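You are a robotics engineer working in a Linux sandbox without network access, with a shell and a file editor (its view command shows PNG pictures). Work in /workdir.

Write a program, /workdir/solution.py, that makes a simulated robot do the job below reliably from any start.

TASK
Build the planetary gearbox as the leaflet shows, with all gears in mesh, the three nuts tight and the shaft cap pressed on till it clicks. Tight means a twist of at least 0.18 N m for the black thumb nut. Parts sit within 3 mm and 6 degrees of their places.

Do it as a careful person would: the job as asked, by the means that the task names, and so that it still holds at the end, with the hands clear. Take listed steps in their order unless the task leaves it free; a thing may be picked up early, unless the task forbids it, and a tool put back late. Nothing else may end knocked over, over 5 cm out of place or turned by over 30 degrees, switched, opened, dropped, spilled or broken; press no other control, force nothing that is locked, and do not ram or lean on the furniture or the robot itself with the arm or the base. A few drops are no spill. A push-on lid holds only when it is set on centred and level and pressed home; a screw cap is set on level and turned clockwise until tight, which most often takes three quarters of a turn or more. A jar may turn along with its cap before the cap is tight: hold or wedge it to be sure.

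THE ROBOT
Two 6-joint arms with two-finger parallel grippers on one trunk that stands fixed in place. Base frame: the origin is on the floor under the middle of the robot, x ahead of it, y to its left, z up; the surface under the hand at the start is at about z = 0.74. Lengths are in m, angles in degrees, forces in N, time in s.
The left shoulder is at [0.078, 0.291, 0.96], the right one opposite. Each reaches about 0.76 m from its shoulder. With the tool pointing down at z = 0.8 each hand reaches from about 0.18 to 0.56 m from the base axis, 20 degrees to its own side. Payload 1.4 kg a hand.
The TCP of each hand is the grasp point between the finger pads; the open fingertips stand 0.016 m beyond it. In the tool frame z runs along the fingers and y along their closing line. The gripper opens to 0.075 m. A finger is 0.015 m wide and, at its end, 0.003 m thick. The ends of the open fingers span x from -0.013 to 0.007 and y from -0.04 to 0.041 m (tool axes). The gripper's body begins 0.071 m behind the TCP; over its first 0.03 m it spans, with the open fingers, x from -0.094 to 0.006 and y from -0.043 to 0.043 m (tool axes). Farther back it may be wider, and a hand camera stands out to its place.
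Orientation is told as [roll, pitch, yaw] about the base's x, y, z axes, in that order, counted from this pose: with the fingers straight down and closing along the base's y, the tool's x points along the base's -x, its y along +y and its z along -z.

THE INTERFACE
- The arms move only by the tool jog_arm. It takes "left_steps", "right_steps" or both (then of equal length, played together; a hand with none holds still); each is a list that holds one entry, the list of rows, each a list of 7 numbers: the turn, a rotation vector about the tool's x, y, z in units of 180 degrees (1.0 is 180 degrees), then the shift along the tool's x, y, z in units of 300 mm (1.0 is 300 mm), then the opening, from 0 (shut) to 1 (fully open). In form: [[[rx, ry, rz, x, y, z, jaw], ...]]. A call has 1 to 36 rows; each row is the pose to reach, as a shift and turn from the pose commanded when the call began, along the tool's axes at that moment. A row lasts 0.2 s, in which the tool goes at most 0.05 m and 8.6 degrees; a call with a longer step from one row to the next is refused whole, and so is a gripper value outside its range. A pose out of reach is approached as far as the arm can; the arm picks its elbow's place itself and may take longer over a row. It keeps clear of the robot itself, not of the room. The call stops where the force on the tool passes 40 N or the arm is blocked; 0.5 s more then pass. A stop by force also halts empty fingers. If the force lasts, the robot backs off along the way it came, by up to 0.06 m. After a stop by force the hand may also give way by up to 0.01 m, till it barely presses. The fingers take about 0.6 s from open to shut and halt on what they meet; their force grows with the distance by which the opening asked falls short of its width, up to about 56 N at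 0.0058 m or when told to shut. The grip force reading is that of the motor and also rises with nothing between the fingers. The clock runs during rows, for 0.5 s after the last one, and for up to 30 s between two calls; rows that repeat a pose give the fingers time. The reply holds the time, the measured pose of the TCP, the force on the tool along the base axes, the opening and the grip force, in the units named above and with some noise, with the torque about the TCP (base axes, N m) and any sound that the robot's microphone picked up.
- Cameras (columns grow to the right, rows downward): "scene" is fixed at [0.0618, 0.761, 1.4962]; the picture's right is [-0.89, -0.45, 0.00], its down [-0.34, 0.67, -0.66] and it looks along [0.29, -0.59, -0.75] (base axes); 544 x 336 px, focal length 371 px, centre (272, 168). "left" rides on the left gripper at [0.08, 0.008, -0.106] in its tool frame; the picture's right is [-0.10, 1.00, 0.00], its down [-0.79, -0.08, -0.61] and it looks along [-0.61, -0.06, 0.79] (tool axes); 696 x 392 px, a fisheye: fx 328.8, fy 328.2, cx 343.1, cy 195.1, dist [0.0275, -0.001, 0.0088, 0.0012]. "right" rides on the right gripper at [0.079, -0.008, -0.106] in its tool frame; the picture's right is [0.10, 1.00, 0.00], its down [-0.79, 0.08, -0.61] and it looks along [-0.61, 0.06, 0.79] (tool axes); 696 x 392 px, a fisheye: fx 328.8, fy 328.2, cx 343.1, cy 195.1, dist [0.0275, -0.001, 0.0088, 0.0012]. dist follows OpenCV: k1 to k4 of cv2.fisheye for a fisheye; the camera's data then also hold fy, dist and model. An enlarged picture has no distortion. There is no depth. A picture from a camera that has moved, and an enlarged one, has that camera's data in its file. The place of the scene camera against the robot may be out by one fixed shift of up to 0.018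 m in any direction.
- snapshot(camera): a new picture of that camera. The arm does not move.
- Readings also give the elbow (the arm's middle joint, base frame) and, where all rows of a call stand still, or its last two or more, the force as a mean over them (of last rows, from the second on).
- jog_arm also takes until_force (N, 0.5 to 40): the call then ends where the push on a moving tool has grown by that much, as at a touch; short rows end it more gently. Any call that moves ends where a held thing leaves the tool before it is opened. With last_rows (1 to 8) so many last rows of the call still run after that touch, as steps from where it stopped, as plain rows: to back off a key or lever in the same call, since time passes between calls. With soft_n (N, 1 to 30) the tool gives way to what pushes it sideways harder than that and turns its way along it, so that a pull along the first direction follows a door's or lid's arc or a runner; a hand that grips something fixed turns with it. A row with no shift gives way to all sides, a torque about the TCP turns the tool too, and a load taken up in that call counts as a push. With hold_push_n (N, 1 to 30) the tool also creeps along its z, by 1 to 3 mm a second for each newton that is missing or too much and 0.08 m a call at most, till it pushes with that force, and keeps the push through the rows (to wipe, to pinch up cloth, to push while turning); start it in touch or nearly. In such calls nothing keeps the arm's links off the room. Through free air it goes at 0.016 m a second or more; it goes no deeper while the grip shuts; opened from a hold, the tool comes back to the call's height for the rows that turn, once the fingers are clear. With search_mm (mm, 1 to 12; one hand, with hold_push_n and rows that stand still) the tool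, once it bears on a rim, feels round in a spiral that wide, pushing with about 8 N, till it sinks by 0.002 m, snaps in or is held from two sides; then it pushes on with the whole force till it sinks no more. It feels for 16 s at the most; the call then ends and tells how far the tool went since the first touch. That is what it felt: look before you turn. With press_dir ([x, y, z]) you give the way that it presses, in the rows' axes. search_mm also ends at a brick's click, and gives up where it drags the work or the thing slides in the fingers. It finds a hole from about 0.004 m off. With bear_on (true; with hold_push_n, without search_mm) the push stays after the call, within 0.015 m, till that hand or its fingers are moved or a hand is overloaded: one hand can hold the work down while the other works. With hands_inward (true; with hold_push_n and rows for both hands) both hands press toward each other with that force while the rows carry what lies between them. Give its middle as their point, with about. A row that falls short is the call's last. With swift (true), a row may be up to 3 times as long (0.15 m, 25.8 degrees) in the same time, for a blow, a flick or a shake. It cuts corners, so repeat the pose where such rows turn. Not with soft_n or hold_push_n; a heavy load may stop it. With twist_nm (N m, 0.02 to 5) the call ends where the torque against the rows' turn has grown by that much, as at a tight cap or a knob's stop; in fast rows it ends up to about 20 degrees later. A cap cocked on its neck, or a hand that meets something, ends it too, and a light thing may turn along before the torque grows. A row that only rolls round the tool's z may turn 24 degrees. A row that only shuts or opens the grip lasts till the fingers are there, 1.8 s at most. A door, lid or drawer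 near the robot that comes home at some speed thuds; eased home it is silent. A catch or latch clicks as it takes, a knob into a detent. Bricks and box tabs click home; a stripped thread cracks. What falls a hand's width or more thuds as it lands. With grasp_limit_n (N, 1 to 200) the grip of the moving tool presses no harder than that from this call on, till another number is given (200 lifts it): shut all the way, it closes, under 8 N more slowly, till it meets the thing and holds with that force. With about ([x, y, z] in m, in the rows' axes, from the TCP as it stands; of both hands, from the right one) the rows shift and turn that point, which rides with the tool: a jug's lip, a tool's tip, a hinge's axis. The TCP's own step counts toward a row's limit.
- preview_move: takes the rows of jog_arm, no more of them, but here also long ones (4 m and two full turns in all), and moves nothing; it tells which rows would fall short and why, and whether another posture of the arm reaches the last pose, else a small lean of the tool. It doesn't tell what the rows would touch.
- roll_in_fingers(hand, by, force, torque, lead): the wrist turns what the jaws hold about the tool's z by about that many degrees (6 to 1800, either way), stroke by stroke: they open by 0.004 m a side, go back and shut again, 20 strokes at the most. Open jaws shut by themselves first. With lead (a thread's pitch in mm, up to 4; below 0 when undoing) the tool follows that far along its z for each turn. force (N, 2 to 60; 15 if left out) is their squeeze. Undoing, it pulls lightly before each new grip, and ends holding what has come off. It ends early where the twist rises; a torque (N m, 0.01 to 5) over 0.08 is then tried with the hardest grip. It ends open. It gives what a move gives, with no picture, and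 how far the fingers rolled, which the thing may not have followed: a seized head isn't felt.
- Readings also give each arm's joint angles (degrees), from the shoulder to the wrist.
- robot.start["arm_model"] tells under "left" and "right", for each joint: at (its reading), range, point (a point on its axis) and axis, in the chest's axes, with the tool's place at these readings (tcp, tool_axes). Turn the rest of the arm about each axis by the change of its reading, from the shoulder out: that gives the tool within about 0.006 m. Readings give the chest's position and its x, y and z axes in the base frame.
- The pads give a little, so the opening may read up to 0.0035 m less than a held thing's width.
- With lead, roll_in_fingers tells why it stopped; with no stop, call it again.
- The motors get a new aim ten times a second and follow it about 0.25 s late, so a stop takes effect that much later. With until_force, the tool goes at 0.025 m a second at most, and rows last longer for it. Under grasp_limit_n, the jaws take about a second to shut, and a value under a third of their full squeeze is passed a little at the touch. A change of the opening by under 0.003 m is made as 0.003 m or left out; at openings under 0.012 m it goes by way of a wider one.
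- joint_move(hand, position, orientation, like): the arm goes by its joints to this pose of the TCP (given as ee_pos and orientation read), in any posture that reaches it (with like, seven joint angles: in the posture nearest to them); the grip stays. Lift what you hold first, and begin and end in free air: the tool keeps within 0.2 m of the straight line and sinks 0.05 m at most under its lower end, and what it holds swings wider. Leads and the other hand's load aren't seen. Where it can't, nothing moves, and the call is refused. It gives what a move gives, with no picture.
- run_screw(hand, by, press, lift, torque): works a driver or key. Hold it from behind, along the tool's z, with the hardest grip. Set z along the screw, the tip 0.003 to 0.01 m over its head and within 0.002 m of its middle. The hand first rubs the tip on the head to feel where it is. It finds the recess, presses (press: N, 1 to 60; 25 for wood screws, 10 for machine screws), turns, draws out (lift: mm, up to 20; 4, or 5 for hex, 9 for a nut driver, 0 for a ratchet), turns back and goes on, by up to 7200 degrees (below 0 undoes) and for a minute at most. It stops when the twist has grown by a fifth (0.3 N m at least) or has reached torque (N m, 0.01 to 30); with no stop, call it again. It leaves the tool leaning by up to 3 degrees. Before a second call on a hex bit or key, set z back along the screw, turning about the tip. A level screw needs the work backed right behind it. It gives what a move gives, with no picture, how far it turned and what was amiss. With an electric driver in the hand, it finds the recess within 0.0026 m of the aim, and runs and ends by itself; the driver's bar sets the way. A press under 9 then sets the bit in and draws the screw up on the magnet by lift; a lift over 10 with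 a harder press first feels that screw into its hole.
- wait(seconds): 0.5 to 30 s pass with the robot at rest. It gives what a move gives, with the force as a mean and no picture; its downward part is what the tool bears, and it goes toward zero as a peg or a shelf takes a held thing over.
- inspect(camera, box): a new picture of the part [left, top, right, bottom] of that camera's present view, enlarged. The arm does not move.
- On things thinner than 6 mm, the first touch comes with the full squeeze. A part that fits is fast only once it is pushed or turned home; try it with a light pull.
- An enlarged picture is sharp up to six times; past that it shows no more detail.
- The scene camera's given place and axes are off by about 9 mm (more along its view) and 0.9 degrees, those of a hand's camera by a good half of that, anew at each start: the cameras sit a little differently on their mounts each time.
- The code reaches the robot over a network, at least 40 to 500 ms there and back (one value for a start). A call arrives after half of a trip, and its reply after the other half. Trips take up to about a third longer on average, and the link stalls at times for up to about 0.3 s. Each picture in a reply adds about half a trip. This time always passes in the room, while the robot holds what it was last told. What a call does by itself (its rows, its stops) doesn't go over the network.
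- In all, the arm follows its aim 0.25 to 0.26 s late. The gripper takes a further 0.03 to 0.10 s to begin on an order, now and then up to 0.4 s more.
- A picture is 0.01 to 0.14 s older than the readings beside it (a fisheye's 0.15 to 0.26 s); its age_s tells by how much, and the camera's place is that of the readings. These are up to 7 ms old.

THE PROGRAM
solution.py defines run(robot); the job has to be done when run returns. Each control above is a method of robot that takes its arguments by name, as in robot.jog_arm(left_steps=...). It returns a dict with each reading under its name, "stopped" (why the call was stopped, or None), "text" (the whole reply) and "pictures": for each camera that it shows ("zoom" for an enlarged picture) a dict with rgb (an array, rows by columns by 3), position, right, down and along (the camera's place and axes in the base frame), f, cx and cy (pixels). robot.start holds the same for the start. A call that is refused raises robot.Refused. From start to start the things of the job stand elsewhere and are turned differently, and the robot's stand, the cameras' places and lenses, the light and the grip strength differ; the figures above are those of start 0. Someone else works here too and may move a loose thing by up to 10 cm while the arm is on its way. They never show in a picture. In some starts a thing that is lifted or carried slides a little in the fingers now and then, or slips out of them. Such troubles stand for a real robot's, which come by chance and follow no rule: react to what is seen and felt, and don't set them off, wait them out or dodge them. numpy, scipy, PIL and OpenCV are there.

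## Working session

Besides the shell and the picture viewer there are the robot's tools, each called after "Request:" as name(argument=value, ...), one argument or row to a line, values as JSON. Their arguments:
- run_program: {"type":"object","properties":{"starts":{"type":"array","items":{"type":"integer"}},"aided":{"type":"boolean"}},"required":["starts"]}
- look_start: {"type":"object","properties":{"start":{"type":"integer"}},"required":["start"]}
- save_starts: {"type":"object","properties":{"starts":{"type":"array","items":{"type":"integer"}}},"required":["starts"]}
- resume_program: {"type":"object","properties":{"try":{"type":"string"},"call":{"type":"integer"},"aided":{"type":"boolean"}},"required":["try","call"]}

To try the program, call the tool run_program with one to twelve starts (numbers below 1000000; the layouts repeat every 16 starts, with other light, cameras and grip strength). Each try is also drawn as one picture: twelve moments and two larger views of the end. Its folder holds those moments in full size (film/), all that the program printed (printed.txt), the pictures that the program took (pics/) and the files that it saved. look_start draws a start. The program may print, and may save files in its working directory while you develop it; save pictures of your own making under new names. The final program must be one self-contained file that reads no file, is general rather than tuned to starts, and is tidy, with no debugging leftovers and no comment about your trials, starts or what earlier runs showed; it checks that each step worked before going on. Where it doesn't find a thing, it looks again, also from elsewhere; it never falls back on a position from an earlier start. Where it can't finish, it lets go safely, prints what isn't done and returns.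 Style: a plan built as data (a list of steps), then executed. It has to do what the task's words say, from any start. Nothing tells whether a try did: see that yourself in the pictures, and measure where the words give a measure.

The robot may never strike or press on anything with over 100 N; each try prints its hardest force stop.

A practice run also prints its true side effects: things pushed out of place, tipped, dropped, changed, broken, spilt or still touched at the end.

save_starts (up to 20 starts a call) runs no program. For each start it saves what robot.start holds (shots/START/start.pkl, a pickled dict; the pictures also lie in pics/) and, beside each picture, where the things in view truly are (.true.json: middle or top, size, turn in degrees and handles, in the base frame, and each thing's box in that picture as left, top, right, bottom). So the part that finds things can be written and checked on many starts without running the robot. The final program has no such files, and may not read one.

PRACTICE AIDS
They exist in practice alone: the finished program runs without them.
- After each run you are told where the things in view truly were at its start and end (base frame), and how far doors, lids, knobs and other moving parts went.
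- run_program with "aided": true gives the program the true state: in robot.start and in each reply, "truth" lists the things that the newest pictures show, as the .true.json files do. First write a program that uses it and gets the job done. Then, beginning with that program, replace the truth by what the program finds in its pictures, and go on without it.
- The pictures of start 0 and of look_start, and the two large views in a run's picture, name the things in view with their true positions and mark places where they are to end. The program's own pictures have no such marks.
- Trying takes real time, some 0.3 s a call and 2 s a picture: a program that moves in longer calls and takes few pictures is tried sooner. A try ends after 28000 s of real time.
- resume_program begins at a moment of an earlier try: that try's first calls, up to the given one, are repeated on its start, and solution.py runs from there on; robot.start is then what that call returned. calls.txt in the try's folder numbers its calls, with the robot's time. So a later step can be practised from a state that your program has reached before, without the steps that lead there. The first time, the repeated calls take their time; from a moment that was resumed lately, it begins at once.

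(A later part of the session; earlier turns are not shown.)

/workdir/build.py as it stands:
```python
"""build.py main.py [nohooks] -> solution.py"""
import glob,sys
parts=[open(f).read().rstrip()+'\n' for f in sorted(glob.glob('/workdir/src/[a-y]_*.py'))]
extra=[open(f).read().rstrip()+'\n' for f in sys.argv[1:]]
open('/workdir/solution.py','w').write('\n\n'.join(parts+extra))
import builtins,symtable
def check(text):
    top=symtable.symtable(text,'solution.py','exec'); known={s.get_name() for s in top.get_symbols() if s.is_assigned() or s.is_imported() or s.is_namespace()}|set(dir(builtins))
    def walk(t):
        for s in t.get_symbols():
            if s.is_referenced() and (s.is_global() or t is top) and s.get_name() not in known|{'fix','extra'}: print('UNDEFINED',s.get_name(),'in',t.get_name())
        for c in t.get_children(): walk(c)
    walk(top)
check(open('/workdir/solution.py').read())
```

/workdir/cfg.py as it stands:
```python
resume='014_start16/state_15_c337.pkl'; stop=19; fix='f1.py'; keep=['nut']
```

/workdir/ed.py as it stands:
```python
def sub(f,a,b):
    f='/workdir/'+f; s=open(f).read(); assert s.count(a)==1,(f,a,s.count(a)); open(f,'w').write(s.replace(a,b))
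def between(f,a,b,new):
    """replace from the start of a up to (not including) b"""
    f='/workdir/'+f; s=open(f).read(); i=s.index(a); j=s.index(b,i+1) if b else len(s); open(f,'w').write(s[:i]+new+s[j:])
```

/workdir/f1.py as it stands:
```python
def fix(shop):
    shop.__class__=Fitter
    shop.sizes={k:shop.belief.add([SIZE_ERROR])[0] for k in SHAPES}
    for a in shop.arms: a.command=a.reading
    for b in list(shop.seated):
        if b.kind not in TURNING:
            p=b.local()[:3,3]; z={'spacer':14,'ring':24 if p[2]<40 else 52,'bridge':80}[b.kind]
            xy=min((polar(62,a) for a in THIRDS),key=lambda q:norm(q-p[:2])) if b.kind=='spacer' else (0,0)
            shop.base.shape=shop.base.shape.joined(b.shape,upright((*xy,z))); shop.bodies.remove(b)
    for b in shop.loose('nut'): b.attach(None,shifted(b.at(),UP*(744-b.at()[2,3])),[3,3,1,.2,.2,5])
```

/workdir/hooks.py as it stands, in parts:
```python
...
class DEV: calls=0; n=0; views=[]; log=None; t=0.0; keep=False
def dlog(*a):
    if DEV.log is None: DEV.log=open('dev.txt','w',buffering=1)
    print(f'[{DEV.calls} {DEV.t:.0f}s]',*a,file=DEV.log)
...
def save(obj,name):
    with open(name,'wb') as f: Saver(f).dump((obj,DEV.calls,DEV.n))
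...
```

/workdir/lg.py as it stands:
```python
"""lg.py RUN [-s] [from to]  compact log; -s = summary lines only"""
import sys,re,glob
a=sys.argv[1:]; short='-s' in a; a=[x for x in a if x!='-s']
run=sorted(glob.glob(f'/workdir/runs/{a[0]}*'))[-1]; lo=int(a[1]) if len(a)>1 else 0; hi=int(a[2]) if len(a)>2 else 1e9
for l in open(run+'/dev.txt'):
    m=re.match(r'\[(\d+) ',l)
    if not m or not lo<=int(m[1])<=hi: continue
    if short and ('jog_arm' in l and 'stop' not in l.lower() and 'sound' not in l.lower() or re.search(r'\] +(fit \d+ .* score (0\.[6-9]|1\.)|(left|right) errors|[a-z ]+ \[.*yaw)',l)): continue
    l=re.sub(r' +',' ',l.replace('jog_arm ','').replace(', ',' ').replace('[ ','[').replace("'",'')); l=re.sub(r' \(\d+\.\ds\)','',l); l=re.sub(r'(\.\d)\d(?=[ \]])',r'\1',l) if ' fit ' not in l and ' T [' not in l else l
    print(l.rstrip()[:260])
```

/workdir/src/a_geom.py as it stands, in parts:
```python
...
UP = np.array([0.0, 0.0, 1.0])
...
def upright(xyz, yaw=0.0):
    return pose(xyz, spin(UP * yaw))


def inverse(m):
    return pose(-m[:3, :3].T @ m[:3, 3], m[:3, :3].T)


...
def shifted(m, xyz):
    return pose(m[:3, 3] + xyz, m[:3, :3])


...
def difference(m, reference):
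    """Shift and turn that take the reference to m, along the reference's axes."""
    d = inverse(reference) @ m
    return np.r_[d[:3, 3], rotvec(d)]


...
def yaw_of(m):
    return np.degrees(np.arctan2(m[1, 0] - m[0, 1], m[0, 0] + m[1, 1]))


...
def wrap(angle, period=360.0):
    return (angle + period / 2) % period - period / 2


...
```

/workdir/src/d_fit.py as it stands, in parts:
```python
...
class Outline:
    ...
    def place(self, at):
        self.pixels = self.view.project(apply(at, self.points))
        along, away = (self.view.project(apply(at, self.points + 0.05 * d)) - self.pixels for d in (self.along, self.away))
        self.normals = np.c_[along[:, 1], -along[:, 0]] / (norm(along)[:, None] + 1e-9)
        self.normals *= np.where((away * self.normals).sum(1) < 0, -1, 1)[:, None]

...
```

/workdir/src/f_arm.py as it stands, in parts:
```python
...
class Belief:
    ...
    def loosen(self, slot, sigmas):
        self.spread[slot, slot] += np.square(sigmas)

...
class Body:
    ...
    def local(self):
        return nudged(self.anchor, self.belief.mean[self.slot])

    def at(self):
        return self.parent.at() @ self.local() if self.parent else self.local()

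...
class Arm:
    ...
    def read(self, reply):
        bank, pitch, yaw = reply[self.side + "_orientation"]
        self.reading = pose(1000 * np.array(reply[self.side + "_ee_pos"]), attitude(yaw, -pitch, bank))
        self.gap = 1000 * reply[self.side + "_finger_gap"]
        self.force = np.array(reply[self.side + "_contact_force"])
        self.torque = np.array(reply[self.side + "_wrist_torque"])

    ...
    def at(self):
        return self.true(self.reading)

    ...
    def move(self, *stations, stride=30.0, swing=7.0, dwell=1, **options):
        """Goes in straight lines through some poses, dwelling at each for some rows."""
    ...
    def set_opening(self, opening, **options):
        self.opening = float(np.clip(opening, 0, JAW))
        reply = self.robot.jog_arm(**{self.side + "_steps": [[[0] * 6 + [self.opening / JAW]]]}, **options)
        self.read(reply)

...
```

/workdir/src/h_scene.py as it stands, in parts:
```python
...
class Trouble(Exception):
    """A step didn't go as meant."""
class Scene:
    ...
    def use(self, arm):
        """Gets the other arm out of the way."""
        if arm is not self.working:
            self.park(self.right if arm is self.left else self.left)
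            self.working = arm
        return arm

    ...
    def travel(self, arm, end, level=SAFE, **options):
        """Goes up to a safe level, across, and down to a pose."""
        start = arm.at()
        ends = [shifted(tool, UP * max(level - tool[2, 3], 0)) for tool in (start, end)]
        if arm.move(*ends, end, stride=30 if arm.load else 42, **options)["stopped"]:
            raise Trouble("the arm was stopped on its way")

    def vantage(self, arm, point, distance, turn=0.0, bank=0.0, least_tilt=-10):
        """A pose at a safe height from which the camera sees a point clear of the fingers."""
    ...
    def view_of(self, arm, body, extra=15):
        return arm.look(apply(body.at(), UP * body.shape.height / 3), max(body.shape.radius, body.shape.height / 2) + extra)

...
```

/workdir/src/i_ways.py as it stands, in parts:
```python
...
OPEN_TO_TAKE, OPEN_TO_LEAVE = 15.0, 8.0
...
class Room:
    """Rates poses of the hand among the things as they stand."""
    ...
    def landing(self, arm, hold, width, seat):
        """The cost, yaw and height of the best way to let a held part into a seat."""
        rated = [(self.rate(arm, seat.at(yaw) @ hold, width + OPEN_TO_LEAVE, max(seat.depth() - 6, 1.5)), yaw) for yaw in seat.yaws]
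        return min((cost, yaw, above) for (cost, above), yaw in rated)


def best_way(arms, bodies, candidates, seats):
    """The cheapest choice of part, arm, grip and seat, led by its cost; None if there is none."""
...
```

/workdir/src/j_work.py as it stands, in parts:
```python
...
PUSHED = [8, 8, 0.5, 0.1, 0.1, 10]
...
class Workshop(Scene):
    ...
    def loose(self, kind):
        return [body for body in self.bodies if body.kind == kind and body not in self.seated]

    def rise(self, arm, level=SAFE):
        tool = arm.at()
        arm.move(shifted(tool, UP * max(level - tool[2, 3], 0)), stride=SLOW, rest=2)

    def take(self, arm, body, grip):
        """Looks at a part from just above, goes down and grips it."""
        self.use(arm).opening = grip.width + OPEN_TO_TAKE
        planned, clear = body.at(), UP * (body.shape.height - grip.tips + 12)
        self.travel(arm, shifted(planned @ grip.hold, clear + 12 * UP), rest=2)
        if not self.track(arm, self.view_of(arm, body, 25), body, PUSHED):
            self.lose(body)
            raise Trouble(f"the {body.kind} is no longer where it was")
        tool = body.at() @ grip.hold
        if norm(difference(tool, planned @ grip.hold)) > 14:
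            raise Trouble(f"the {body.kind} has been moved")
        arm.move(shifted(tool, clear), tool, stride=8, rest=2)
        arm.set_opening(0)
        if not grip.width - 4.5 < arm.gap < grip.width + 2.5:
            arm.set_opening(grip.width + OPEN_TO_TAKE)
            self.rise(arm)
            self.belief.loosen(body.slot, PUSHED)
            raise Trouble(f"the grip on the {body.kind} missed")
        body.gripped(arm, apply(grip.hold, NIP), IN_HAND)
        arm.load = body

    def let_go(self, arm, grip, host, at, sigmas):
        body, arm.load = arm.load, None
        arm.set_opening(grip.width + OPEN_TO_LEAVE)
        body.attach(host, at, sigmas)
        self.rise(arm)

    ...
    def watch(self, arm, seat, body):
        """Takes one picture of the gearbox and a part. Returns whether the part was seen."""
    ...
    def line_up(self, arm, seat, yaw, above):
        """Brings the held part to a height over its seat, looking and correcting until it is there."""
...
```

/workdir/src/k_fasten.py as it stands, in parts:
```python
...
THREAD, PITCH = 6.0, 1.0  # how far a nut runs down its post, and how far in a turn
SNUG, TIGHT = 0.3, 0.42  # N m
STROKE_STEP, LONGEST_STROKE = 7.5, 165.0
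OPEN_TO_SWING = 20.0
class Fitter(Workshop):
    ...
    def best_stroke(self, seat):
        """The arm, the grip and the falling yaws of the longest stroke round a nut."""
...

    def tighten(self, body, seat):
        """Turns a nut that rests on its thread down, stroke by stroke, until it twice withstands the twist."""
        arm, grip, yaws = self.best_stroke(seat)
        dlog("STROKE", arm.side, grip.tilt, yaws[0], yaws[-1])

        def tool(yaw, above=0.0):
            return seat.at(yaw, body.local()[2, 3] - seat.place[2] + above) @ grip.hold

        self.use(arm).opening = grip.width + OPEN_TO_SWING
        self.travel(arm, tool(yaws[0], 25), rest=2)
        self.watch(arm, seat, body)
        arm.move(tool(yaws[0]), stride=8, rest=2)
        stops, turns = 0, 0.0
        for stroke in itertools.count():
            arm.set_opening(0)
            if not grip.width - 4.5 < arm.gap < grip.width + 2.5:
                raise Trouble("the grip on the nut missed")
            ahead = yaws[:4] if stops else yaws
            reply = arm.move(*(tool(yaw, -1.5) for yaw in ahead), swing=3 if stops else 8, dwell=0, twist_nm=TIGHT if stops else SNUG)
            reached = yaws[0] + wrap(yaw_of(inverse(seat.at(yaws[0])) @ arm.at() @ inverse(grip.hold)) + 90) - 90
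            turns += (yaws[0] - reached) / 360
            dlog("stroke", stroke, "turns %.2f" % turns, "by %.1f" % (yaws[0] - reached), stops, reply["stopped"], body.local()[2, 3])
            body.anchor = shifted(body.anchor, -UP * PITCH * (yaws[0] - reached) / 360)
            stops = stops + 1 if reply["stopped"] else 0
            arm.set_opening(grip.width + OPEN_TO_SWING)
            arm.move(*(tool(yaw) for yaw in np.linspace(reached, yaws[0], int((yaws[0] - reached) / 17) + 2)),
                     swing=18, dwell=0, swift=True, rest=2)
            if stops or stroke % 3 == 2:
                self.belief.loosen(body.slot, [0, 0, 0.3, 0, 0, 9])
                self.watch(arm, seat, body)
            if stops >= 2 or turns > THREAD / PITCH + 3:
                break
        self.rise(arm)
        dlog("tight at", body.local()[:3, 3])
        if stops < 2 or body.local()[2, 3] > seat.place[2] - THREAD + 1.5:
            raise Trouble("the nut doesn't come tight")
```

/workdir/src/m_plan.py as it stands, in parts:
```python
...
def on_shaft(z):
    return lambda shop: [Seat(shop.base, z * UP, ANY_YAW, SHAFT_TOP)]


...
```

```bash
cd /workdir && cat > e1.py <<'EOF'
from ed import *
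s=open('src/k_fasten.py').read()
i=s.index('    def tighten')
s=s[:i]+'''    def tighten(self, body, seat):
        """Turns a nut that rests on its thread down, stroke by stroke, until it twice withstands the twist."""
        arm, grip, yaws = self.best_stroke(seat)
        dlog("STROKE", arm.side, grip.tilt, yaws[0], yaws[-1])

        def tool(yaw, above=0.0):
            return seat.at(yaw, body.local()[2, 3] - seat.place[2] + above) @ grip.hold

        self.use(arm).opening = grip.width + OPEN_TO_SWING
        self.travel(arm, tool(yaws[0], 25), rest=2)
        self.watch(arm, seat, body)
        arm.move(tool(yaws[0]), stride=8, rest=2)
        withstood, to_go = 0, 360 * THREAD / PITCH
        for stroke in itertools.count():
            self.grasp(arm, body, grip)
            gently = withstood or to_go < LAST_STROKES
            ahead = [yaw for yaw in yaws if yaws[0] - yaw <= (LAST_STROKES if gently else to_go) + 1]
            reply = arm.move(*(tool(yaw, -1.5) for yaw in ahead), swing=4 if gently else 8, dwell=0, twist_nm=TWIST)
            turn = wrap(-yaw_of(inverse(seat.at(yaws[0])) @ arm.at() @ inverse(grip.hold)) - 90) + 90
            withstood = withstood + 1 if reply["stopped"] or arm.torque[2] > TWIST else 0
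            dlog("stroke", stroke, "to go %.0f" % to_go, "by %.1f" % turn, withstood, reply["stopped"], body.local()[2, 3])
            to_go -= turn
            body.anchor = body.anchor @ upright(-UP * PITCH * turn / 360, -turn)
            arm.set_opening(grip.width + OPEN_TO_SWING)
            arm.move(*(tool(yaw) for yaw in np.linspace(yaws[0] - turn, yaws[0], int(turn / 17) + 2)),
                     swing=18, dwell=0, swift=True, rest=2)
            if gently or stroke % 3 == 2:
                self.belief.loosen(body.slot, [0, 0, 0.3, 0, 0, 9])
                self.watch(arm, seat, body)
            if withstood >= 2 or to_go < -540:
                break
        self.rise(arm)
        dlog("tight at", body.local()[:3, 3])
        if withstood < 2 or body.local()[2, 3] > seat.place[2] - THREAD + 1.5:
            raise Trouble("the nut doesn't come tight")
'''
s=s.replace("SNUG, TIGHT = 0.3, 0.42  # N m\nSTROKE_STEP, LONGEST_STROKE = 7.5, 165.0","TWIST = 0.26  # N m\nSTROKE_STEP, LONGEST_STROKE, LAST_STROKES = 7.5, 165.0, 45.0")
open('src/k_fasten.py','w').write(s)
sub('src/j_work.py','''        arm.set_opening(0)
        if not grip.width - 4.5 < arm.gap < grip.width + 2.5:
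            arm.set_opening(grip.width + OPEN_TO_TAKE)
            self.rise(arm)
            self.belief.loosen(body.slot, PUSHED)
            raise Trouble(f"the grip on the {body.kind} missed")
        body.gripped''','''        self.grasp(arm, body, grip)
        body.gripped''')
sub('src/j_work.py','''    def take(self''','''    def grasp(self, arm, body, grip):
        """Shuts the fingers on a part, and leaves again if they don't hold it as meant."""
        arm.set_opening(0)
        if not grip.width - 4.5 < arm.gap < grip.width + 2.5:
            arm.set_opening(grip.width + OPEN_TO_TAKE)
            self.rise(arm)
            raise Trouble(f"the grip on the {body.kind} missed")

    def take(self''')
EOF
python e1.py && python build.py hooks.py m_dev.py
```

```text
(no output)
```

Request:
resume_program(
  try="014_start16",
  call=337,
)

```text
start 16: the program ran to its end; ended at 1255 s after 300 calls; force stops 0; side effects: none; picture: runs/023_start16/film.png
truly, at the start (base frame, m): gearbox base middle [0.459, 0.153, 0.795], turned -80.0 degrees; red planet carrier middle [0.341, 0.321, 0.758], turned -81.0 degrees; yellow planet carrier middle [0.511, 0.327, 0.767], turned -106.0 degrees; ring gear middle [0.36, 0.48, 0.758], turned -119.0 degrees; planet gear middle [0.337, -0.01, 0.753], turned -90.0 degrees; planet gear middle [0.337, -0.078, 0.753], turned -73.0 degrees; planet gear middle [0.337, -0.146, 0.753], turned -56.0 degrees; ring gear middle [0.509, 0.492, 0.758], turned -91.0 degrees; planet gear middle [0.405, -0.014, 0.753], turned -81.0 degrees; planet gear middle [0.405, -0.082, 0.753], turned -64.0 degrees; planet gear middle [0.405, -0.15, 0.753], turned -47.0 degrees; sun gear middle [0.34, -0.22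, 0.767], turned -90.0 degrees; gearbox bridge middle [0.512, -0.185, 0.748], turned -82.0 degrees; crank handle middle [0.551, -0.074, 0.76], turned -148.0 degrees; white spacer middle [0.404, 0.389, 0.749], turned -91.0 degrees; white spacer middle [0.425, 0.341, 0.749], turned -91.0 degrees
truly, at the end (base frame, m): gearbox base middle [0.355, 0.146, 0.795], turned -143.0 degrees; yellow planet carrier middle [0.357, 0.154, 0.787], turned 163.0 degrees; ring gear middle [0.358, 0.154, 0.778], turned -23.0 degrees; planet gear middle [0.365, 0.174, 0.773], turned -115.0 degrees; planet gear middle [0.375, 0.125, 0.801], turned -35.0 degrees; ring gear middle [0.347, 0.145, 0.806], turned 97.0 degrees; planet gear middle [0.325, 0.142, 0.773], turned 4.0 degrees; planet gear middle [0.363, 0.175, 0.801], turned -95.0 degrees; planet gear middle [0.325, 0.14, 0.801], turned 26.0 degrees; sun gear middle [0.354, 0.147, 0.815], turned -180.0 degrees; gearbox bridge middle [0.364, 0.134, 0.824], turned -143.0 degrees; crank handle middle [0.551, -0.074, 0.76], turned -148.0 degrees; white spacer middle [0.379, 0.203, 0.759], turned -127.0 degrees; white spacer middle [0.392, 0.097, 0.759], turned -91.0 degrees; black thumb nut middle [0.392, 0.097, 0.835], turned -160.0 degrees; black thumb nut middle [0.293, 0.139, 0.835], turned -165.0 degrees
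TROUBLE the gearbox isn't where it was
seated 18
```

```bash
cd /workdir && python lg.py 023 -s | grep -v " lag " | cut -c1-200 | tail -100
```

```text
[337 0s] STEP 15 nut
[337 0s] WAY nut left tilt 20 cost 0.7
[345 604s] miss [0.8 0.1 19.1 -0.1 -0. 0.5]
[347 607s] miss [1.8 -2.1 3.5 -0.1 -0.0 0.3 ]
[349 609s] miss [0.8 -2.0 4.2 -0.2 -0.1 -0.0]
[351 611s] miss [-0.2 -1.0 -1.2 -0.1 -0.0 -0.1 ]
[353 613s] miss [-0.0 -0.5 -1.5 0.1 0.1 -0.1 ]
[354 616s] lower 0.0 [-0.2 0.7 -0.7 0.2 0.2 -0.1]
[355 616s] entered [-0.5 0.4 -0.1 0.1 -0.1 -0.1]
[358 619s] sits nut [-0.1 0.1 -0.0 -0.0 -0.0 0. ]
[358 619s] STROKE left 10 52.95797574108596 -112.04202425891404
[363 633s] stroke 0 to go 2160 by 164.8 0 None 93.86437195018878
[367 644s] stroke 1 to go 1995 by 164.8 0 None 93.40658353391318
[371 654s] stroke 2 to go 1830 by 164.6 0 None 92.94869062951996
[376 662s] left 24 {twist_nm: 0.26} [441.7 155. 854. ] [-2.2 -11.4 50.6] F [0.0 -0.2 1.6] T [-0.12 -0.11 -0.04] gap 24.5 56.3 stopped in row 4 (left hand): the torque grew by the amount asked; the com
[376 662s] stroke 3 to go 1666 by 11.5 1 stopped in row 4 (left hand): the torque grew by the amount asked; the commanded pose is now the measured one 92.33374954067331
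[380 669s] stroke 4 to go 1654 by 44.3 0 None 92.30174947051093
[385 679s] stroke 5 to go 1610 by 164.5 0 None 92.12903044436335
[390 691s] stroke 6 to go 1445 by 164.4 0 None 91.70792908745157
[394 702s] stroke 7 to go 1281 by 164.7 0 None 91.25125717688834
[398 712s] stroke 8 to go 1116 by 164.5 0 None 90.79381336793024
[403 724s] stroke 9 to go 952 by 164.3 0 None 90.36208452854186
[407 735s] stroke 10 to go 788 by 164.4 0 None 89.90573657115206
[411 746s] stroke 11 to go 623 by 164.6 0 None 89.44894022948843
[416 758s] stroke 12 to go 459 by 164.3 0 None 88.8868907200267
[420 768s] stroke 13 to go 294 by 164.3 0 None 88.43050384706908
[424 779s] stroke 14 to go 130 by 126.3 0 None 87.97415212086561
[429 788s] stroke 15 to go 4 by 42.7 1 None 87.68020771420349
[434 794s] left 14 {twist_nm: 0.26} [441.4 154.5 851.3] [-2.6 -11.2 61.4] F [-0.7 1.1 -0.1] T [0.01 0.13 -0.1] gap 24.2 56.2 stopped in row 3 (left hand): the torque grew by the amount asked; the comm
[434 794s] stroke 16 to go -39 by -0.7 2 stopped in row 3 (left hand): the torque grew by the amount asked; the commanded pose is now the measured one 87.3879844101141
[438 798s] tight at [62.0 -0.0 87.4]
[438 798s] STEP 16 nut
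[438 798s] WAY nut right tilt 20 cost 0.7
[446 817s] miss [-0.7 -4.8 21.0 0.0 -0.3 0.5]
[448 820s] miss [0.9 -4.3 2.0 0.0 -0.2 -0.2]
[450 823s] miss [-0.1 -3.9 2.4 0.0 -0.1 -0.0]
[452 826s] miss [0.5 -1.5 0.2 -0. -0.1 -0.0]
[454 828s] miss [-0.5 -1.8 -1.2 -0.1 -0.0 -0.1]
[456 833s] lower 0.0 [1.2 2.2 5.2 -0.0 -0.1 -0.1 ]
[458 834s] miss [0.4 1.3 1.5 -0.0 -0.1 -0.1]
[460 837s] miss [0.6 1.5 2.1 -0.0 -0.2 -0.2]
[462 840s] miss [-0.5 0.2 1.0 -0.2 -0.0 -0.2]
[463 843s] lower 0.0 [0.5 -0.3 1.3 -0.2 -0.2 -0.2]
[464 843s] entered [0.0 -1.1 1.8 -0.1 -0.4 -0.2]
[467 847s] sits nut [-0.0 -0.1 -0.0 -0.1 -0. 0. ]
[467 847s] STROKE left 10 40.279003056359436 -124.72099694364056
[473 867s] stroke 0 to go 2160 by 163.8 0 None 93.8900445962831
[477 878s] stroke 1 to go 1996 by 163.8 0 None 93.43494166863476
[481 889s] stroke 2 to go 1832 by 164.0 0 None 92.97994204194141
[486 900s] stroke 3 to go 1668 by 163.9 0 None 92.3130265454644
[490 911s] stroke 4 to go 1504 by 164.2 0 None 91.85768459621285
[494 921s] stroke 5 to go 1340 by 164.0 0 None 91.40155271386351
[499 934s] stroke 6 to go 1176 by 164.1 0 None 90.90522132169909
[503 944s] stroke 7 to go 1012 by 164.2 0 None 90.44927469055676
[507 955s] stroke 8 to go 848 by 164.1 0 None 89.9931857472723
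[512 966s] stroke 9 to go 684 by 163.9 0 None 89.50887940885332
[516 977s] stroke 10 to go 520 by 164.2 0 None 89.05357531747762
[520 988s] stroke 11 to go 356 by 163.9 0 None 88.597415413637
[525 999s] stroke 12 to go 192 by 163.9 0 None 88.17282406993792
[529 1012s] stroke 13 to go 28 by 43.2 0 None 87.71760793549427
[534 1020s] stroke 14 to go -15 by 42.6 1 None 87.60464406505987
[539 1028s] left 18 {twist_nm: 0.26} [346.5 91.8 850. ] [-0.6 -10.4 42.7] F [-2.2 2.3 0.3] T [-0.02 -0.07 -0.11] gap 24.5 56.4 stopped in row 3 (left hand): the torque grew by the amount asked; the co
[539 1028s] stroke 15 to go -58 by -13.5 2 stopped in row 3 (left hand): the torque grew by the amount asked; the commanded pose is now the measured one 87.63886274019343
[543 1036s] tight at [-31.0 -53.7 87.7]
[543 1036s] STEP 17 nut
[543 1036s] WAY nut right tilt 36 cost 5.7
[551 1054s] miss [-2.4 -0.3 19.3 0.0 0.4 -1.3]
[553 1057s] miss [-0.6 -1.5 3.3 -0.4 0.2 -0.7]
[555 1060s] miss [0.7 -0.3 0.5 -0.1 -0.2 -0.2]
[556 1063s] lower 0.0 [-0.5 -3.8 5.4 -0.7 -0.2 -0.1]
[558 1064s] miss [0.7 -1.5 1.6 -0.3 -0.2 -0.0]
[560 1066s] miss [0.5 -2.0 2.8 -0.4 -0.1 -0.1]
[562 1069s] miss [-0.4 -0.3 0.1 -0.1 -0.1 -0.1]
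[563 1072s] lower 0.0 [0.7 0.7 -0.1 0.2 -0.0 0.0]
[564 1072s] entered [-0.1 1.2 0.0 0.2 -0.0 -0.2]
[567 1076s] sits nut [0.0 0.1 -0.1 -0.0 0.0 0. ]
[567 1076s] STROKE left 10 80.52206740104283 -84.47793259895717
[573 1094s] stroke 0 to go 2160 by 163.9 0 None 93.88476278327526
[577 1105s] stroke 1 to go 1996 by 164.3 0 None 93.42950796826187
[581 1116s] stroke 2 to go 1832 by 164.4 0 None 92.97317282807194
[586 1129s] stroke 3 to go 1667 by 164.4 0 None 92.3307260700069
[590 1140s] stroke 4 to go 1503 by 164.1 0 None 91.87411063907757
[594 1150s] stroke 5 to go 1339 by 164.0 0 None 91.41827407648175
[599 1162s] stroke 6 to go 1175 by 163.8 0 None 91.01820281726862
[603 1172s] stroke 7 to go 1011 by 164.1 0 None 90.56308322453033
[607 1183s] stroke 8 to go 847 by 163.9 0 None 90.1072772649604
[612 1197s] stroke 9 to go 683 by 164.1 0 None 89.61931980998321
[616 1207s] stroke 10 to go 519 by 164.0 0 None 89.16340292365895
[620 1218s] stroke 11 to go 355 by 164.2 0 None 88.70790051241889
[625 1232s] stroke 12 to go 191 by 164.0 0 None 88.1209215159779
[629 1243s] stroke 13 to go 27 by 43.4 0 None 87.66531360695076
[634 1252s] stroke 14 to go -17 by 43.7 0 None 87.6315785827378
[637 1255s] TROUBLE the gearbox isnt where it was
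[637 1255s] sizes {base: -0.0 spacer: 0.0 red carrier: 0.0 yellow carrier: 0.0 ring: 0.0 planet: 0.0 sun: 0.0 bridge: 0.0 nut: -0.1 crank: 0.0 cap: 0.0}
[637 1255s] missing []
```

View /workdir/runs/023_start16/film.png

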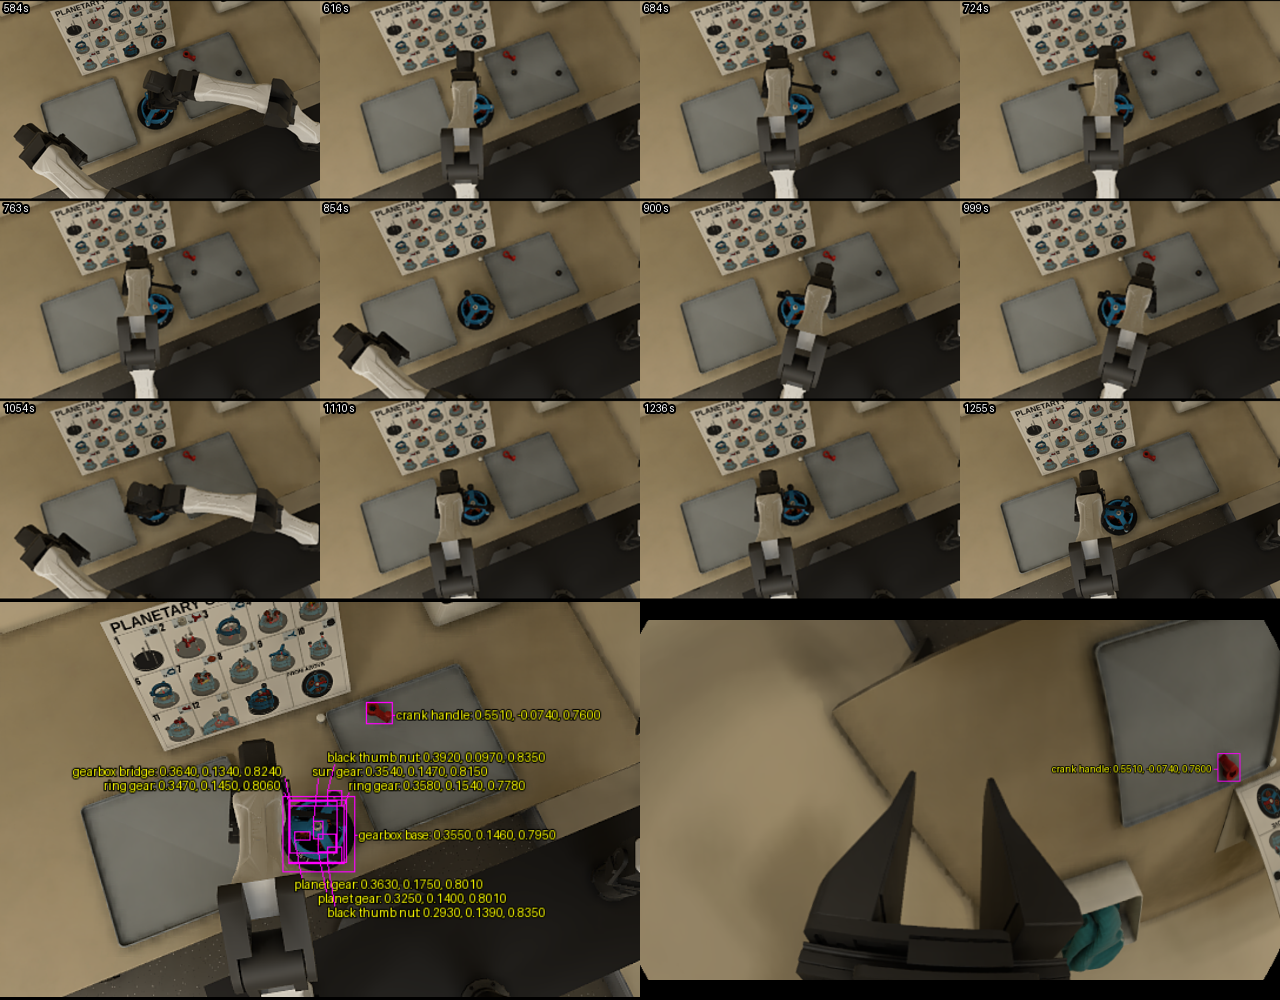

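```bash
cd /workdir && grep -E "fit [0-9]+ . base|stroke" runs/023_start16/dev.txt | cut -c1-150 | awk '{print}' | sed -e 's/n [0-9]* d//' | tail -75
```

```text
[416 758s] stroke 12 to go 459 by 164.3 0 None 88.8868907200267
[420 768s] stroke 13 to go 294 by 164.3 0 None 88.43050384706908
[424 779s] stroke 14 to go 130 by 126.3 0 None 87.97415212086561
[427 783s] fit 403 l base score 0.75  [ 0.72  0.28  0.31 -0.08 -0.03  0.31] at [383.77 153.31 739.61] yaw 10.6 (0.3s)
[429 788s] stroke 15 to go 4 by 42.7 1 None 87.68020771420349
[432 791s] fit 405 l base score 0.73  [-2.   -0.54  0.05 -0.03  0.06 -2.49] at [381.38 152.28 739.36] yaw 8.0 (0.3s)
[434 794s] stroke 16 to go -39 by -0.7 2 stopped in row 3 (left hand): the torque grew by the amount asked; the commanded pose is now the measured one
[437 796s] fit 407 l base score 0.74  [-1.08 -1.04  0.1  -0.08 -0.04 -0.76] at [381.75 151.8  739.41] yaw 7.9 (0.3s)
[446 817s] fit 410 r base score 0.75  [-0.18 -0.89 -0.36 -0.05  0.06 -0.5 ] at [382.48 151.73 739.05] yaw 7.7 (0.8s)
[448 820s] fit 413 r base score 0.76  [-0.96  0.68  0.06  0.03  0.03  0.01] at [381.38 153.07 739.46] yaw 7.8 (0.4s)
[450 823s] fit 416 r base score 0.75  [-0.16  0.13  0.23  0.02 -0.01  0.02] at [381.98 152.84 739.63] yaw 7.8 (0.4s)
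[452 826s] fit 419 r base score 0.76  [-1.25  0.68 -0.14 -0.    0.02  0.13] at [380.77 153.36 739.27] yaw 7.9 (0.4s)
[454 828s] fit 422 r base score 0.75  [-0.37  0.08  0.44  0.03 -0.03  0.02] at [381.28 153.13 739.84] yaw 7.8 (0.4s)
[458 834s] fit 425 r base score 0.75  [ 0.35 -0.47  0.38  0.03 -0.01 -0.09] at [381.85 152.72 739.78] yaw 7.7 (0.4s)
[460 837s] fit 428 r base score 0.74  [-0.07 -0.49 -0.08 -0.    0.04 -0.02] at [381.53 152.55 739.32] yaw 7.8 (0.5s)
[462 840s] fit 431 r base score 0.76  [ 0.32 -0.39  0.41  0.03 -0.01 -0.03] at [381.95 152.61 739.81] yaw 7.7 (0.4s)
[464 843s] fit 434 r base score 0.75  [ 0.19 -0.95 -0.35 -0.    0.06 -0.05] at [382.01 151.96 739.05] yaw 7.7 (0.4s)
[467 847s] fit 437 r base score 0.75  [-0.7   0.76  0.49  0.07 -0.03  0.04] at [381.12 153.3  739.88] yaw 7.8 (0.4s)
[470 858s] fit 439 l base score 0.81  [-0.15 -0.87 -0.12  0.02 -0.06 -0.05] at [381.52 151.93 739.29] yaw 7.7 (0.9s)
[473 867s] stroke 0 to go 2160 by 163.8 0 None 93.8900445962831
[477 878s] stroke 1 to go 1996 by 163.8 0 None 93.43494166863476
[481 889s] stroke 2 to go 1832 by 164.0 0 None 92.97994204194141
[484 893s] fit 441 l base score 0.79  [ 0.12  0.09  0.24  0.01 -0.09  0.38] at [381.71 152.44 739.64] yaw 8.1 (0.8s)
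[486 900s] stroke 3 to go 1668 by 163.9 0 None 92.3130265454644
[490 911s] stroke 4 to go 1504 by 164.2 0 None 91.85768459621285
[494 921s] stroke 5 to go 1340 by 164.0 0 None 91.40155271386351
[497 925s] fit 443 l base score 0.78  [-0.27 -0.54  0.45 -0.01 -0.1   0.53] at [381.38 151.63 739.85] yaw 8.5 (0.9s)
[499 934s] stroke 6 to go 1176 by 164.1 0 None 90.90522132169909
[503 944s] stroke 7 to go 1012 by 164.2 0 None 90.44927469055676
[507 955s] stroke 8 to go 848 by 164.1 0 None 89.9931857472723
[510 959s] fit 445 l base score 0.78  [-0.54 -1.16  0.19 -0.02 -0.06  0.25] at [381.02 150.75 739.59] yaw 8.7 (0.4s)
[512 966s] stroke 9 to go 684 by 163.9 0 None 89.50887940885332
[516 977s] stroke 10 to go 520 by 164.2 0 None 89.05357531747762
[520 988s] stroke 11 to go 356 by 163.9 0 None 88.597415413637
[523 992s] fit 447 l base score 0.78  [-0.09 -0.8   0.72 -0.05 -0.06  0.52] at [381.26 150.62 740.12] yaw 9.2 (0.4s)
[525 999s] stroke 12 to go 192 by 163.9 0 None 88.17282406993792
[529 1012s] stroke 13 to go 28 by 43.2 0 None 87.71760793549427
[532 1014s] fit 449 l base score 0.79  [-0.78 -0.71  0.04 -0.01 -0.06  0.28] at [380.54 150.26 739.45] yaw 9.4 (0.4s)
[534 1020s] stroke 14 to go -15 by 42.6 1 None 87.60464406505987
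[537 1022s] fit 451 l base score 0.18  [-0.03 -0.78  0.06 -0.04 -0.02  0.04] at [381.03 149.92 739.46] yaw 9.5 (0.4s)
[537 1022s] fit 452 l base score 0.72  [ 15.94  -1.69  -0.08  -0.01  -0.05 -19.51] at [396.94 151.63 739.31] yaw -10.1 (2.8s)
[539 1028s] stroke 15 to go -58 by -13.5 2 stopped in row 3 (left hand): the torque grew by the amount asked; the commanded pose is now the measured o
[542 1030s] fit 454 l base score 0.26  [ 0.53  1.44  0.14 -0.   -0.05 -0.05] at [397.77 153.1  739.4 ] yaw -10.2 (0.4s)
[542 1030s] fit 455 l base score 0.79  [ 2.78  3.03  0.07  0.02 -0.02 -2.75] at [400.26 154.26 739.33] yaw -12.9 (2.7s)
[551 1054s] fit 458 r base score 0.74  [-0.77  1.74  0.14  0.02 -0.09  0.06] at [400.02 155.8  739.5 ] yaw -12.8 (0.7s)
[553 1057s] fit 460 r base score 0.74  [-0.89 -0.5  -0.13 -0.07 -0.08  0.01] at [399.47 154.48 739.16] yaw -12.8 (0.4s)
[555 1060s] fit 462 r base score 0.74  [ 0.75 -0.44  0.29  0.01 -0.07 -0.08] at [400.73 154.02 739.59] yaw -12.9 (0.4s)
[558 1064s] fit 464 r base score 0.75  [ 1.17 -0.69  0.21 -0.01 -0.04 -0.16] at [401.3  153.42 739.55] yaw -13.1 (0.3s)
[560 1066s] fit 466 r base score 0.75  [ 0.01 -0.28 -0.09 -0.04 -0.02 -0.03] at [400.56 153.76 739.27] yaw -13.0 (0.4s)
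[562 1069s] fit 468 r base score 0.74  [ 0.44  0.04  0.29  0.03 -0.01 -0.03] at [401.06 153.92 739.65] yaw -13.0 (0.3s)
[564 1072s] fit 471 r base score 0.73  [-0.69  0.27 -0.2  -0.03 -0.07 -0.03] at [400.21 154.41 739.17] yaw -13.0 (0.3s)
[567 1076s] fit 473 r base score 0.74  [-0.57  0.62  0.28 -0.05 -0.05  0.11] at [400.21 155.   739.63] yaw -13.0 (0.6s)
[570 1085s] fit 475 l base score 0.72  [-0.42 -0.25 -0.31 -0.08  0.18 -0.03] at [400.03 154.45 739.07] yaw -13.0 (0.7s)
[573 1094s] stroke 0 to go 2160 by 163.9 0 None 93.88476278327526
[577 1105s] stroke 1 to go 1996 by 164.3 0 None 93.42950796826187
[581 1116s] stroke 2 to go 1832 by 164.4 0 None 92.97317282807194
[584 1120s] fit 477 l base score 0.71  [-0.6   0.11  0.09 -0.01  0.09 -0.06] at [400.02 154.6  739.31] yaw -13.1 (0.8s)
[586 1129s] stroke 3 to go 1667 by 164.4 0 None 92.3307260700069
[590 1140s] stroke 4 to go 1503 by 164.1 0 None 91.87411063907757
[594 1150s] stroke 5 to go 1339 by 164.0 0 None 91.41827407648175
[597 1154s] fit 479 l base score 0.72  [0.3  0.88 0.52 0.   0.03 0.01] at [400.92 155.23 739.74] yaw -13.0 (0.7s)
[599 1162s] stroke 6 to go 1175 by 163.8 0 None 91.01820281726862
[603 1172s] stroke 7 to go 1011 by 164.1 0 None 90.56308322453033
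[607 1183s] stroke 8 to go 847 by 163.9 0 None 90.1072772649604
[610 1187s] fit 481 l base score 0.71  [-0.81  1.02 -0.01  0.    0.11 -0.14] at [400.02 156.01 739.29] yaw -13.2 (0.8s)
[612 1197s] stroke 9 to go 683 by 164.1 0 None 89.61931980998321
[616 1207s] stroke 10 to go 519 by 164.0 0 None 89.16340292365895
[620 1218s] stroke 11 to go 355 by 164.2 0 None 88.70790051241889
[623 1222s] fit 483 l base score 0.71  [-0.63  0.21 -0.08 -0.    0.1  -0.15] at [399.86 155.66 739.21] yaw -13.4 (0.6s)
[625 1232s] stroke 12 to go 191 by 164.0 0 None 88.1209215159779
[629 1243s] stroke 13 to go 27 by 43.4 0 None 87.66531360695076
[632 1246s] fit 485 l base score 0.72  [-0.56  0.32  0.09 -0.02  0.09 -0.33] at [399.82 155.87 739.37] yaw -13.7 (0.7s)
[634 1252s] stroke 14 to go -17 by 43.7 0 None 87.6315785827378
[637 1255s] fit 487 l base score 0.15  [-0.36 -0.18  0.03 -0.01  0.   -0.02] at [399.81 155.56 739.31] yaw -13.6 (0.3s)
[637 1255s] fit 488 l base score 0.17  [16.19  3.12  0.42 -0.01 -0.04 15.13] at [416.68 154.88 739.69] yaw 1.6 (2.4s)
```

```bash
cd /workdir && for d in runs/*; do f=$(ls -tr --time-style=+%T -l $d/pics 2>/dev/null | sed -n '2p;$p' | awk '{printf "%s ", $6}'); echo "$d $(stat -c %y $d/solution.py | cut -c12-19) $(stat -c %y $d/film.png | cut -c12-19) pics: $f $(ls $d/pics 2>/dev/null | grep -c png) calls $(wc -l < $d/calls.txt) $(tail -1 $d/calls.txt | cut -c1-40)"; done; nproc; du -sh runs; df -h . | tail -1
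```

```text
runs/002_start0 20:26:21 00:00:00 pics: 00:00:00 00:00:00  12 calls 9 9 3.2 s inspect
runs/003_start0 20:28:32 00:00:00 pics: 00:00:00 00:00:00  6 calls 79 79 76.7 s inspect
runs/004_start0 20:31:31 00:00:00 pics: 00:00:00 00:00:00  54 calls 102 102 151.6 s jog_arm
runs/005_start2 20:37:11 00:00:00 pics: 00:00:00 00:00:00  23 calls 38 38 65.8 s snapshot
runs/005_start5 20:37:10 00:00:00 pics: 00:00:00 00:00:00  7 calls 16 16 27.4 s snapshot
runs/006_start13 20:48:53 00:00:00 pics: 00:00:00 00:00:00  43 calls 81 81 115.5 s inspect
runs/006_start14 20:48:53 00:00:00 pics: 00:00:00 00:00:00  43 calls 81 81 114.3 s inspect
runs/006_start3 20:48:53 00:00:00 pics: 00:00:00 00:00:00  43 calls 81 81 107.7 s inspect
runs/008_start12 21:11:58 00:00:00 pics: 00:00:00 00:00:00  26 calls 46 46 63.6 s inspect
runs/009_start16 21:16:57 00:00:00 pics: 00:00:00 00:00:00  62 calls 101 101 151.4 s inspect
runs/010_start16 21:27:26 00:00:00 pics: 00:00:00 00:00:00  47 calls 70 70 84.9 s snapshot
runs/011_start16 21:32:30 00:00:00 pics: 00:00:00 00:00:00  65 calls 140 140 221.8 s inspect
runs/012_start16 21:36:49 00:00:00 pics: 00:00:00 00:00:00  12 calls 175 175 286.1 s inspect
runs/013_start16 21:40:48 00:00:00 pics: 00:00:00 00:00:00  42 calls 283 283 487.6 s inspect
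runs/014_start16 21:46:32 00:00:00 pics: 00:00:00 00:00:00  20 calls 337 337 584.5 s inspect
runs/015_start16 21:52:40 00:00:00 pics: 00:00:00 00:00:00  7 calls 353 353 614.1 s inspect
runs/016_start16 21:56:09 00:00:00 pics: 00:00:00 00:00:00  5 calls 362 362 632.7 s inspect
runs/017_start16 21:59:01 00:00:00 pics: 00:00:00 00:00:00  3 calls 367 367 644.8 s inspect
runs/018_start16 22:05:31 00:00:00 pics: 00:00:00 00:00:00  12 calls 382 382 714.2 s jog_arm
runs/019_start16 22:10:04 00:00:00 pics: 00:00:00 00:00:00  5 calls 437 437 829.4 s jog_arm
runs/020_start16 22:19:31 00:00:00 pics: 00:00:00 00:00:00  1 calls 337 337 584.4 s inspect
runs/021_start16 22:20:09 00:00:00 pics: 00:00:00 00:00:00  7 calls 354 354 615.3 s inspect
runs/022_start16 22:23:55 00:00:00 pics: 00:00:00 00:00:00  17 calls 444 444 817.8 s jog_arm
runs/023_start16 22:35:55 00:00:00 pics: 00:00:00 00:00:00  53 calls 637 637 1254.7 s inspect
2
1.2G	runs
/dev/vda        252G  2.6G   79G   4% /
```

```bash
cd /workdir
grep -E "twist" runs/023_start16/dev.txt | awk '{print}' | cut -c1-175 | sed -n '14,17p;30,33p;46,49p'; ls runs/011_start16/fits | grep -i cap; ls runs/009_start16/fits | grep -i cap; ls v | head -50
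```

```text
[420 768s]    jog_arm left 24 {'twist_nm': 0.26} [443.3 156.5 851.5] [3.3, -10.4, -102.7] F [-0.5, 0.3, 2.7] T [0.05, 0.3, 0.08] gap 24.5 55.7 
[424 779s]    jog_arm left 19 {'twist_nm': 0.26} [442.6 156.6 850.3] [2.3, -12.0, -64.5] F [0.0, -0.5, -0.7] T [0.08, -0.14, 0.09] gap 24.7 55.8 
[429 788s]    jog_arm left 14 {'twist_nm': 0.26} [439.7 154.3 849.8] [-1.8, -12.2, 20.2] F [3.4, -2.2, 0.9] T [0.19, 0.28, 0.31] gap 24.5 56.2 
[434 794s]    jog_arm left 14 {'twist_nm': 0.26} [441.4 154.5 851.3] [-2.6, -11.2, 61.4] F [-0.7, 1.1, -0.1] T [0.01, 0.13, -0.1] gap 24.2 56.2 stopped in row 3 (left hand): t
[525 999s]    jog_arm left 24 {'twist_nm': 0.26} [355.7  81.7 851.4] [2.9, -10.3, -116.0] F [-0.1, 1.0, 0.0] T [-0.13, -0.32, 0.08] gap 24.5 56.3 
[529 1012s]    jog_arm left 14 {'twist_nm': 0.26} [352.6  81.1 851.5] [-1.6, -12.1, 5.6] F [-1.2, 1.4, 2.8] T [0.06, 0.08, 0.18] gap 24.7 56.8 
[534 1020s]    jog_arm left 14 {'twist_nm': 0.26} [350.7  90.2 850. ] [0.5, -12.0, 6.1] F [1.6, 0.2, 5.3] T [0.0, -0.15, 0.4] gap 24.7 56.1 
[539 1028s]    jog_arm left 18 {'twist_nm': 0.26} [346.5  91.8 850. ] [-0.6, -10.4, 42.7] F [-2.2, 2.3, 0.3] T [-0.02, -0.07, -0.11] gap 24.5 56.4 stopped in row 3 (left hand)
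[625 1232s]    jog_arm left 24 {'twist_nm': 0.26} [381.8 209.8 850.2] [3.1, -10.1, -98.4] F [-1.9, 0.7, 3.8] T [-0.1, -0.03, 0.0] gap 24.5 56.0 
[629 1243s]    jog_arm left 14 {'twist_nm': 0.26} [379.1 208.8 850. ] [-1.4, -12.7, 23.2] F [3.4, -1.4, 4.9] T [0.19, 0.18, 0.12] gap 24.5 56.0 
[634 1252s]    jog_arm left 14 {'twist_nm': 0.26} [378.4 204.  849.4] [-2.3, -11.7, 22.7] F [-2.9, -1.8, 0.7] T [0.22, 0.01, 0.11] gap 24.7 56.5 
0028_c19_cap_0.35.jpg
0055_c38_cap_0.67.jpg
0058_c39_cap_0.72.jpg
0061_c40_cap_0.69.jpg
0081_c60_cap_0.63.jpg
0082_c60_cap_0.62.jpg
0008_c9_cap_0.73.jpg
0029_c19_cap_0.39.jpg
0055_c38_cap_0.73.jpg
0058_c39_cap_0.69.jpg
0061_c40_cap_0.67.jpg
0084_c68_cap_0.19.jpg
0085_c69_cap_0.36.jpg
0086_c70_cap_0.26.jpg
0087_c74_cap_0.16.jpg
0088_c75_cap_0.32.jpg
0089_c76_cap_0.62.jpg
0090_c76_cap_0.67.jpg
0095_c89_cap_0.74.jpg
a.jpg
m.png
m2.png
m3.png
```

```bash
cd /workdir && cat > x_cap.py <<'EOF'
def extra(shop,robot):
    seat=on_shaft(101)(shop)[0]
    cost,body,arm,grip,seat=best_way(shop.arms,shop.bodies,shop.loose('cap'),[seat])
    dlog('WAY',arm.side,grip.tilt,cost)
    shop.take(arm,body,grip)
    room=Room([o for o in shop.bodies if o is not body])
    cost,yaw,above=room.landing(arm,inverse(body.local()),grip.width,seat)
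    tool=lambda h: seat.at(yaw,h)@inverse(body.local())
    shop.rise(arm,tool(22)[2,3]); shop.travel(arm,tool(22),rest=2)
    shop.line_up(arm,seat,yaw,14)
    shop.view_of(arm,body,10)
    save((shop,arm,body,grip,seat,yaw),f'cap_c{DEV.calls}.pkl')
    for h in (10,8,6,4,2,0,-2,-4,-6,-8,-10,-12,-14,-16,-18):
        r=arm.move(tool(h),stride=2,rest=3)
        dlog('H',h,difference(body.at(),seat.at(yaw)),r['text'].split('\n')[-3:])
        if h in (4,-2,-8,-14,-18): 
            shop.watch(arm,seat,body); dlog('SEEN',difference(body.at(),seat.at(yaw)))
        if r['stopped'] or 'click' in r['text']: break
    shop.watch(arm,seat,body); dlog('SEEN',difference(body.at(),seat.at(yaw)))
    print(r['text'],{k:v for k,v in r.items() if k not in('text','pictures')})
    arm.move(shifted(tool(0),UP*difference(body.at(),seat.at(yaw))[2]),stride=3,rest=2)
    shop.let_go(arm,grip,shop.base,body.at(),[1,1,2,1,1,5])
    for turn,tilt in ((0,30),(50,40),(-50,40)):
        t=shop.vantage(arm,body.at()[:3,3],200,turn,0,tilt)
        if t is not None:
            shop.travel(arm,t,rest=2); shop.watch(arm,seat,body); shop.view_of(arm,body,10); dlog('SEEN',difference(body.at(),seat.at(yaw)))
EOF
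echo "stop=0; extra='x_cap.py'; keep=['cap']" > cfg.py; python build.py hooks.py m_dev.py
```

```text
(no output)
```

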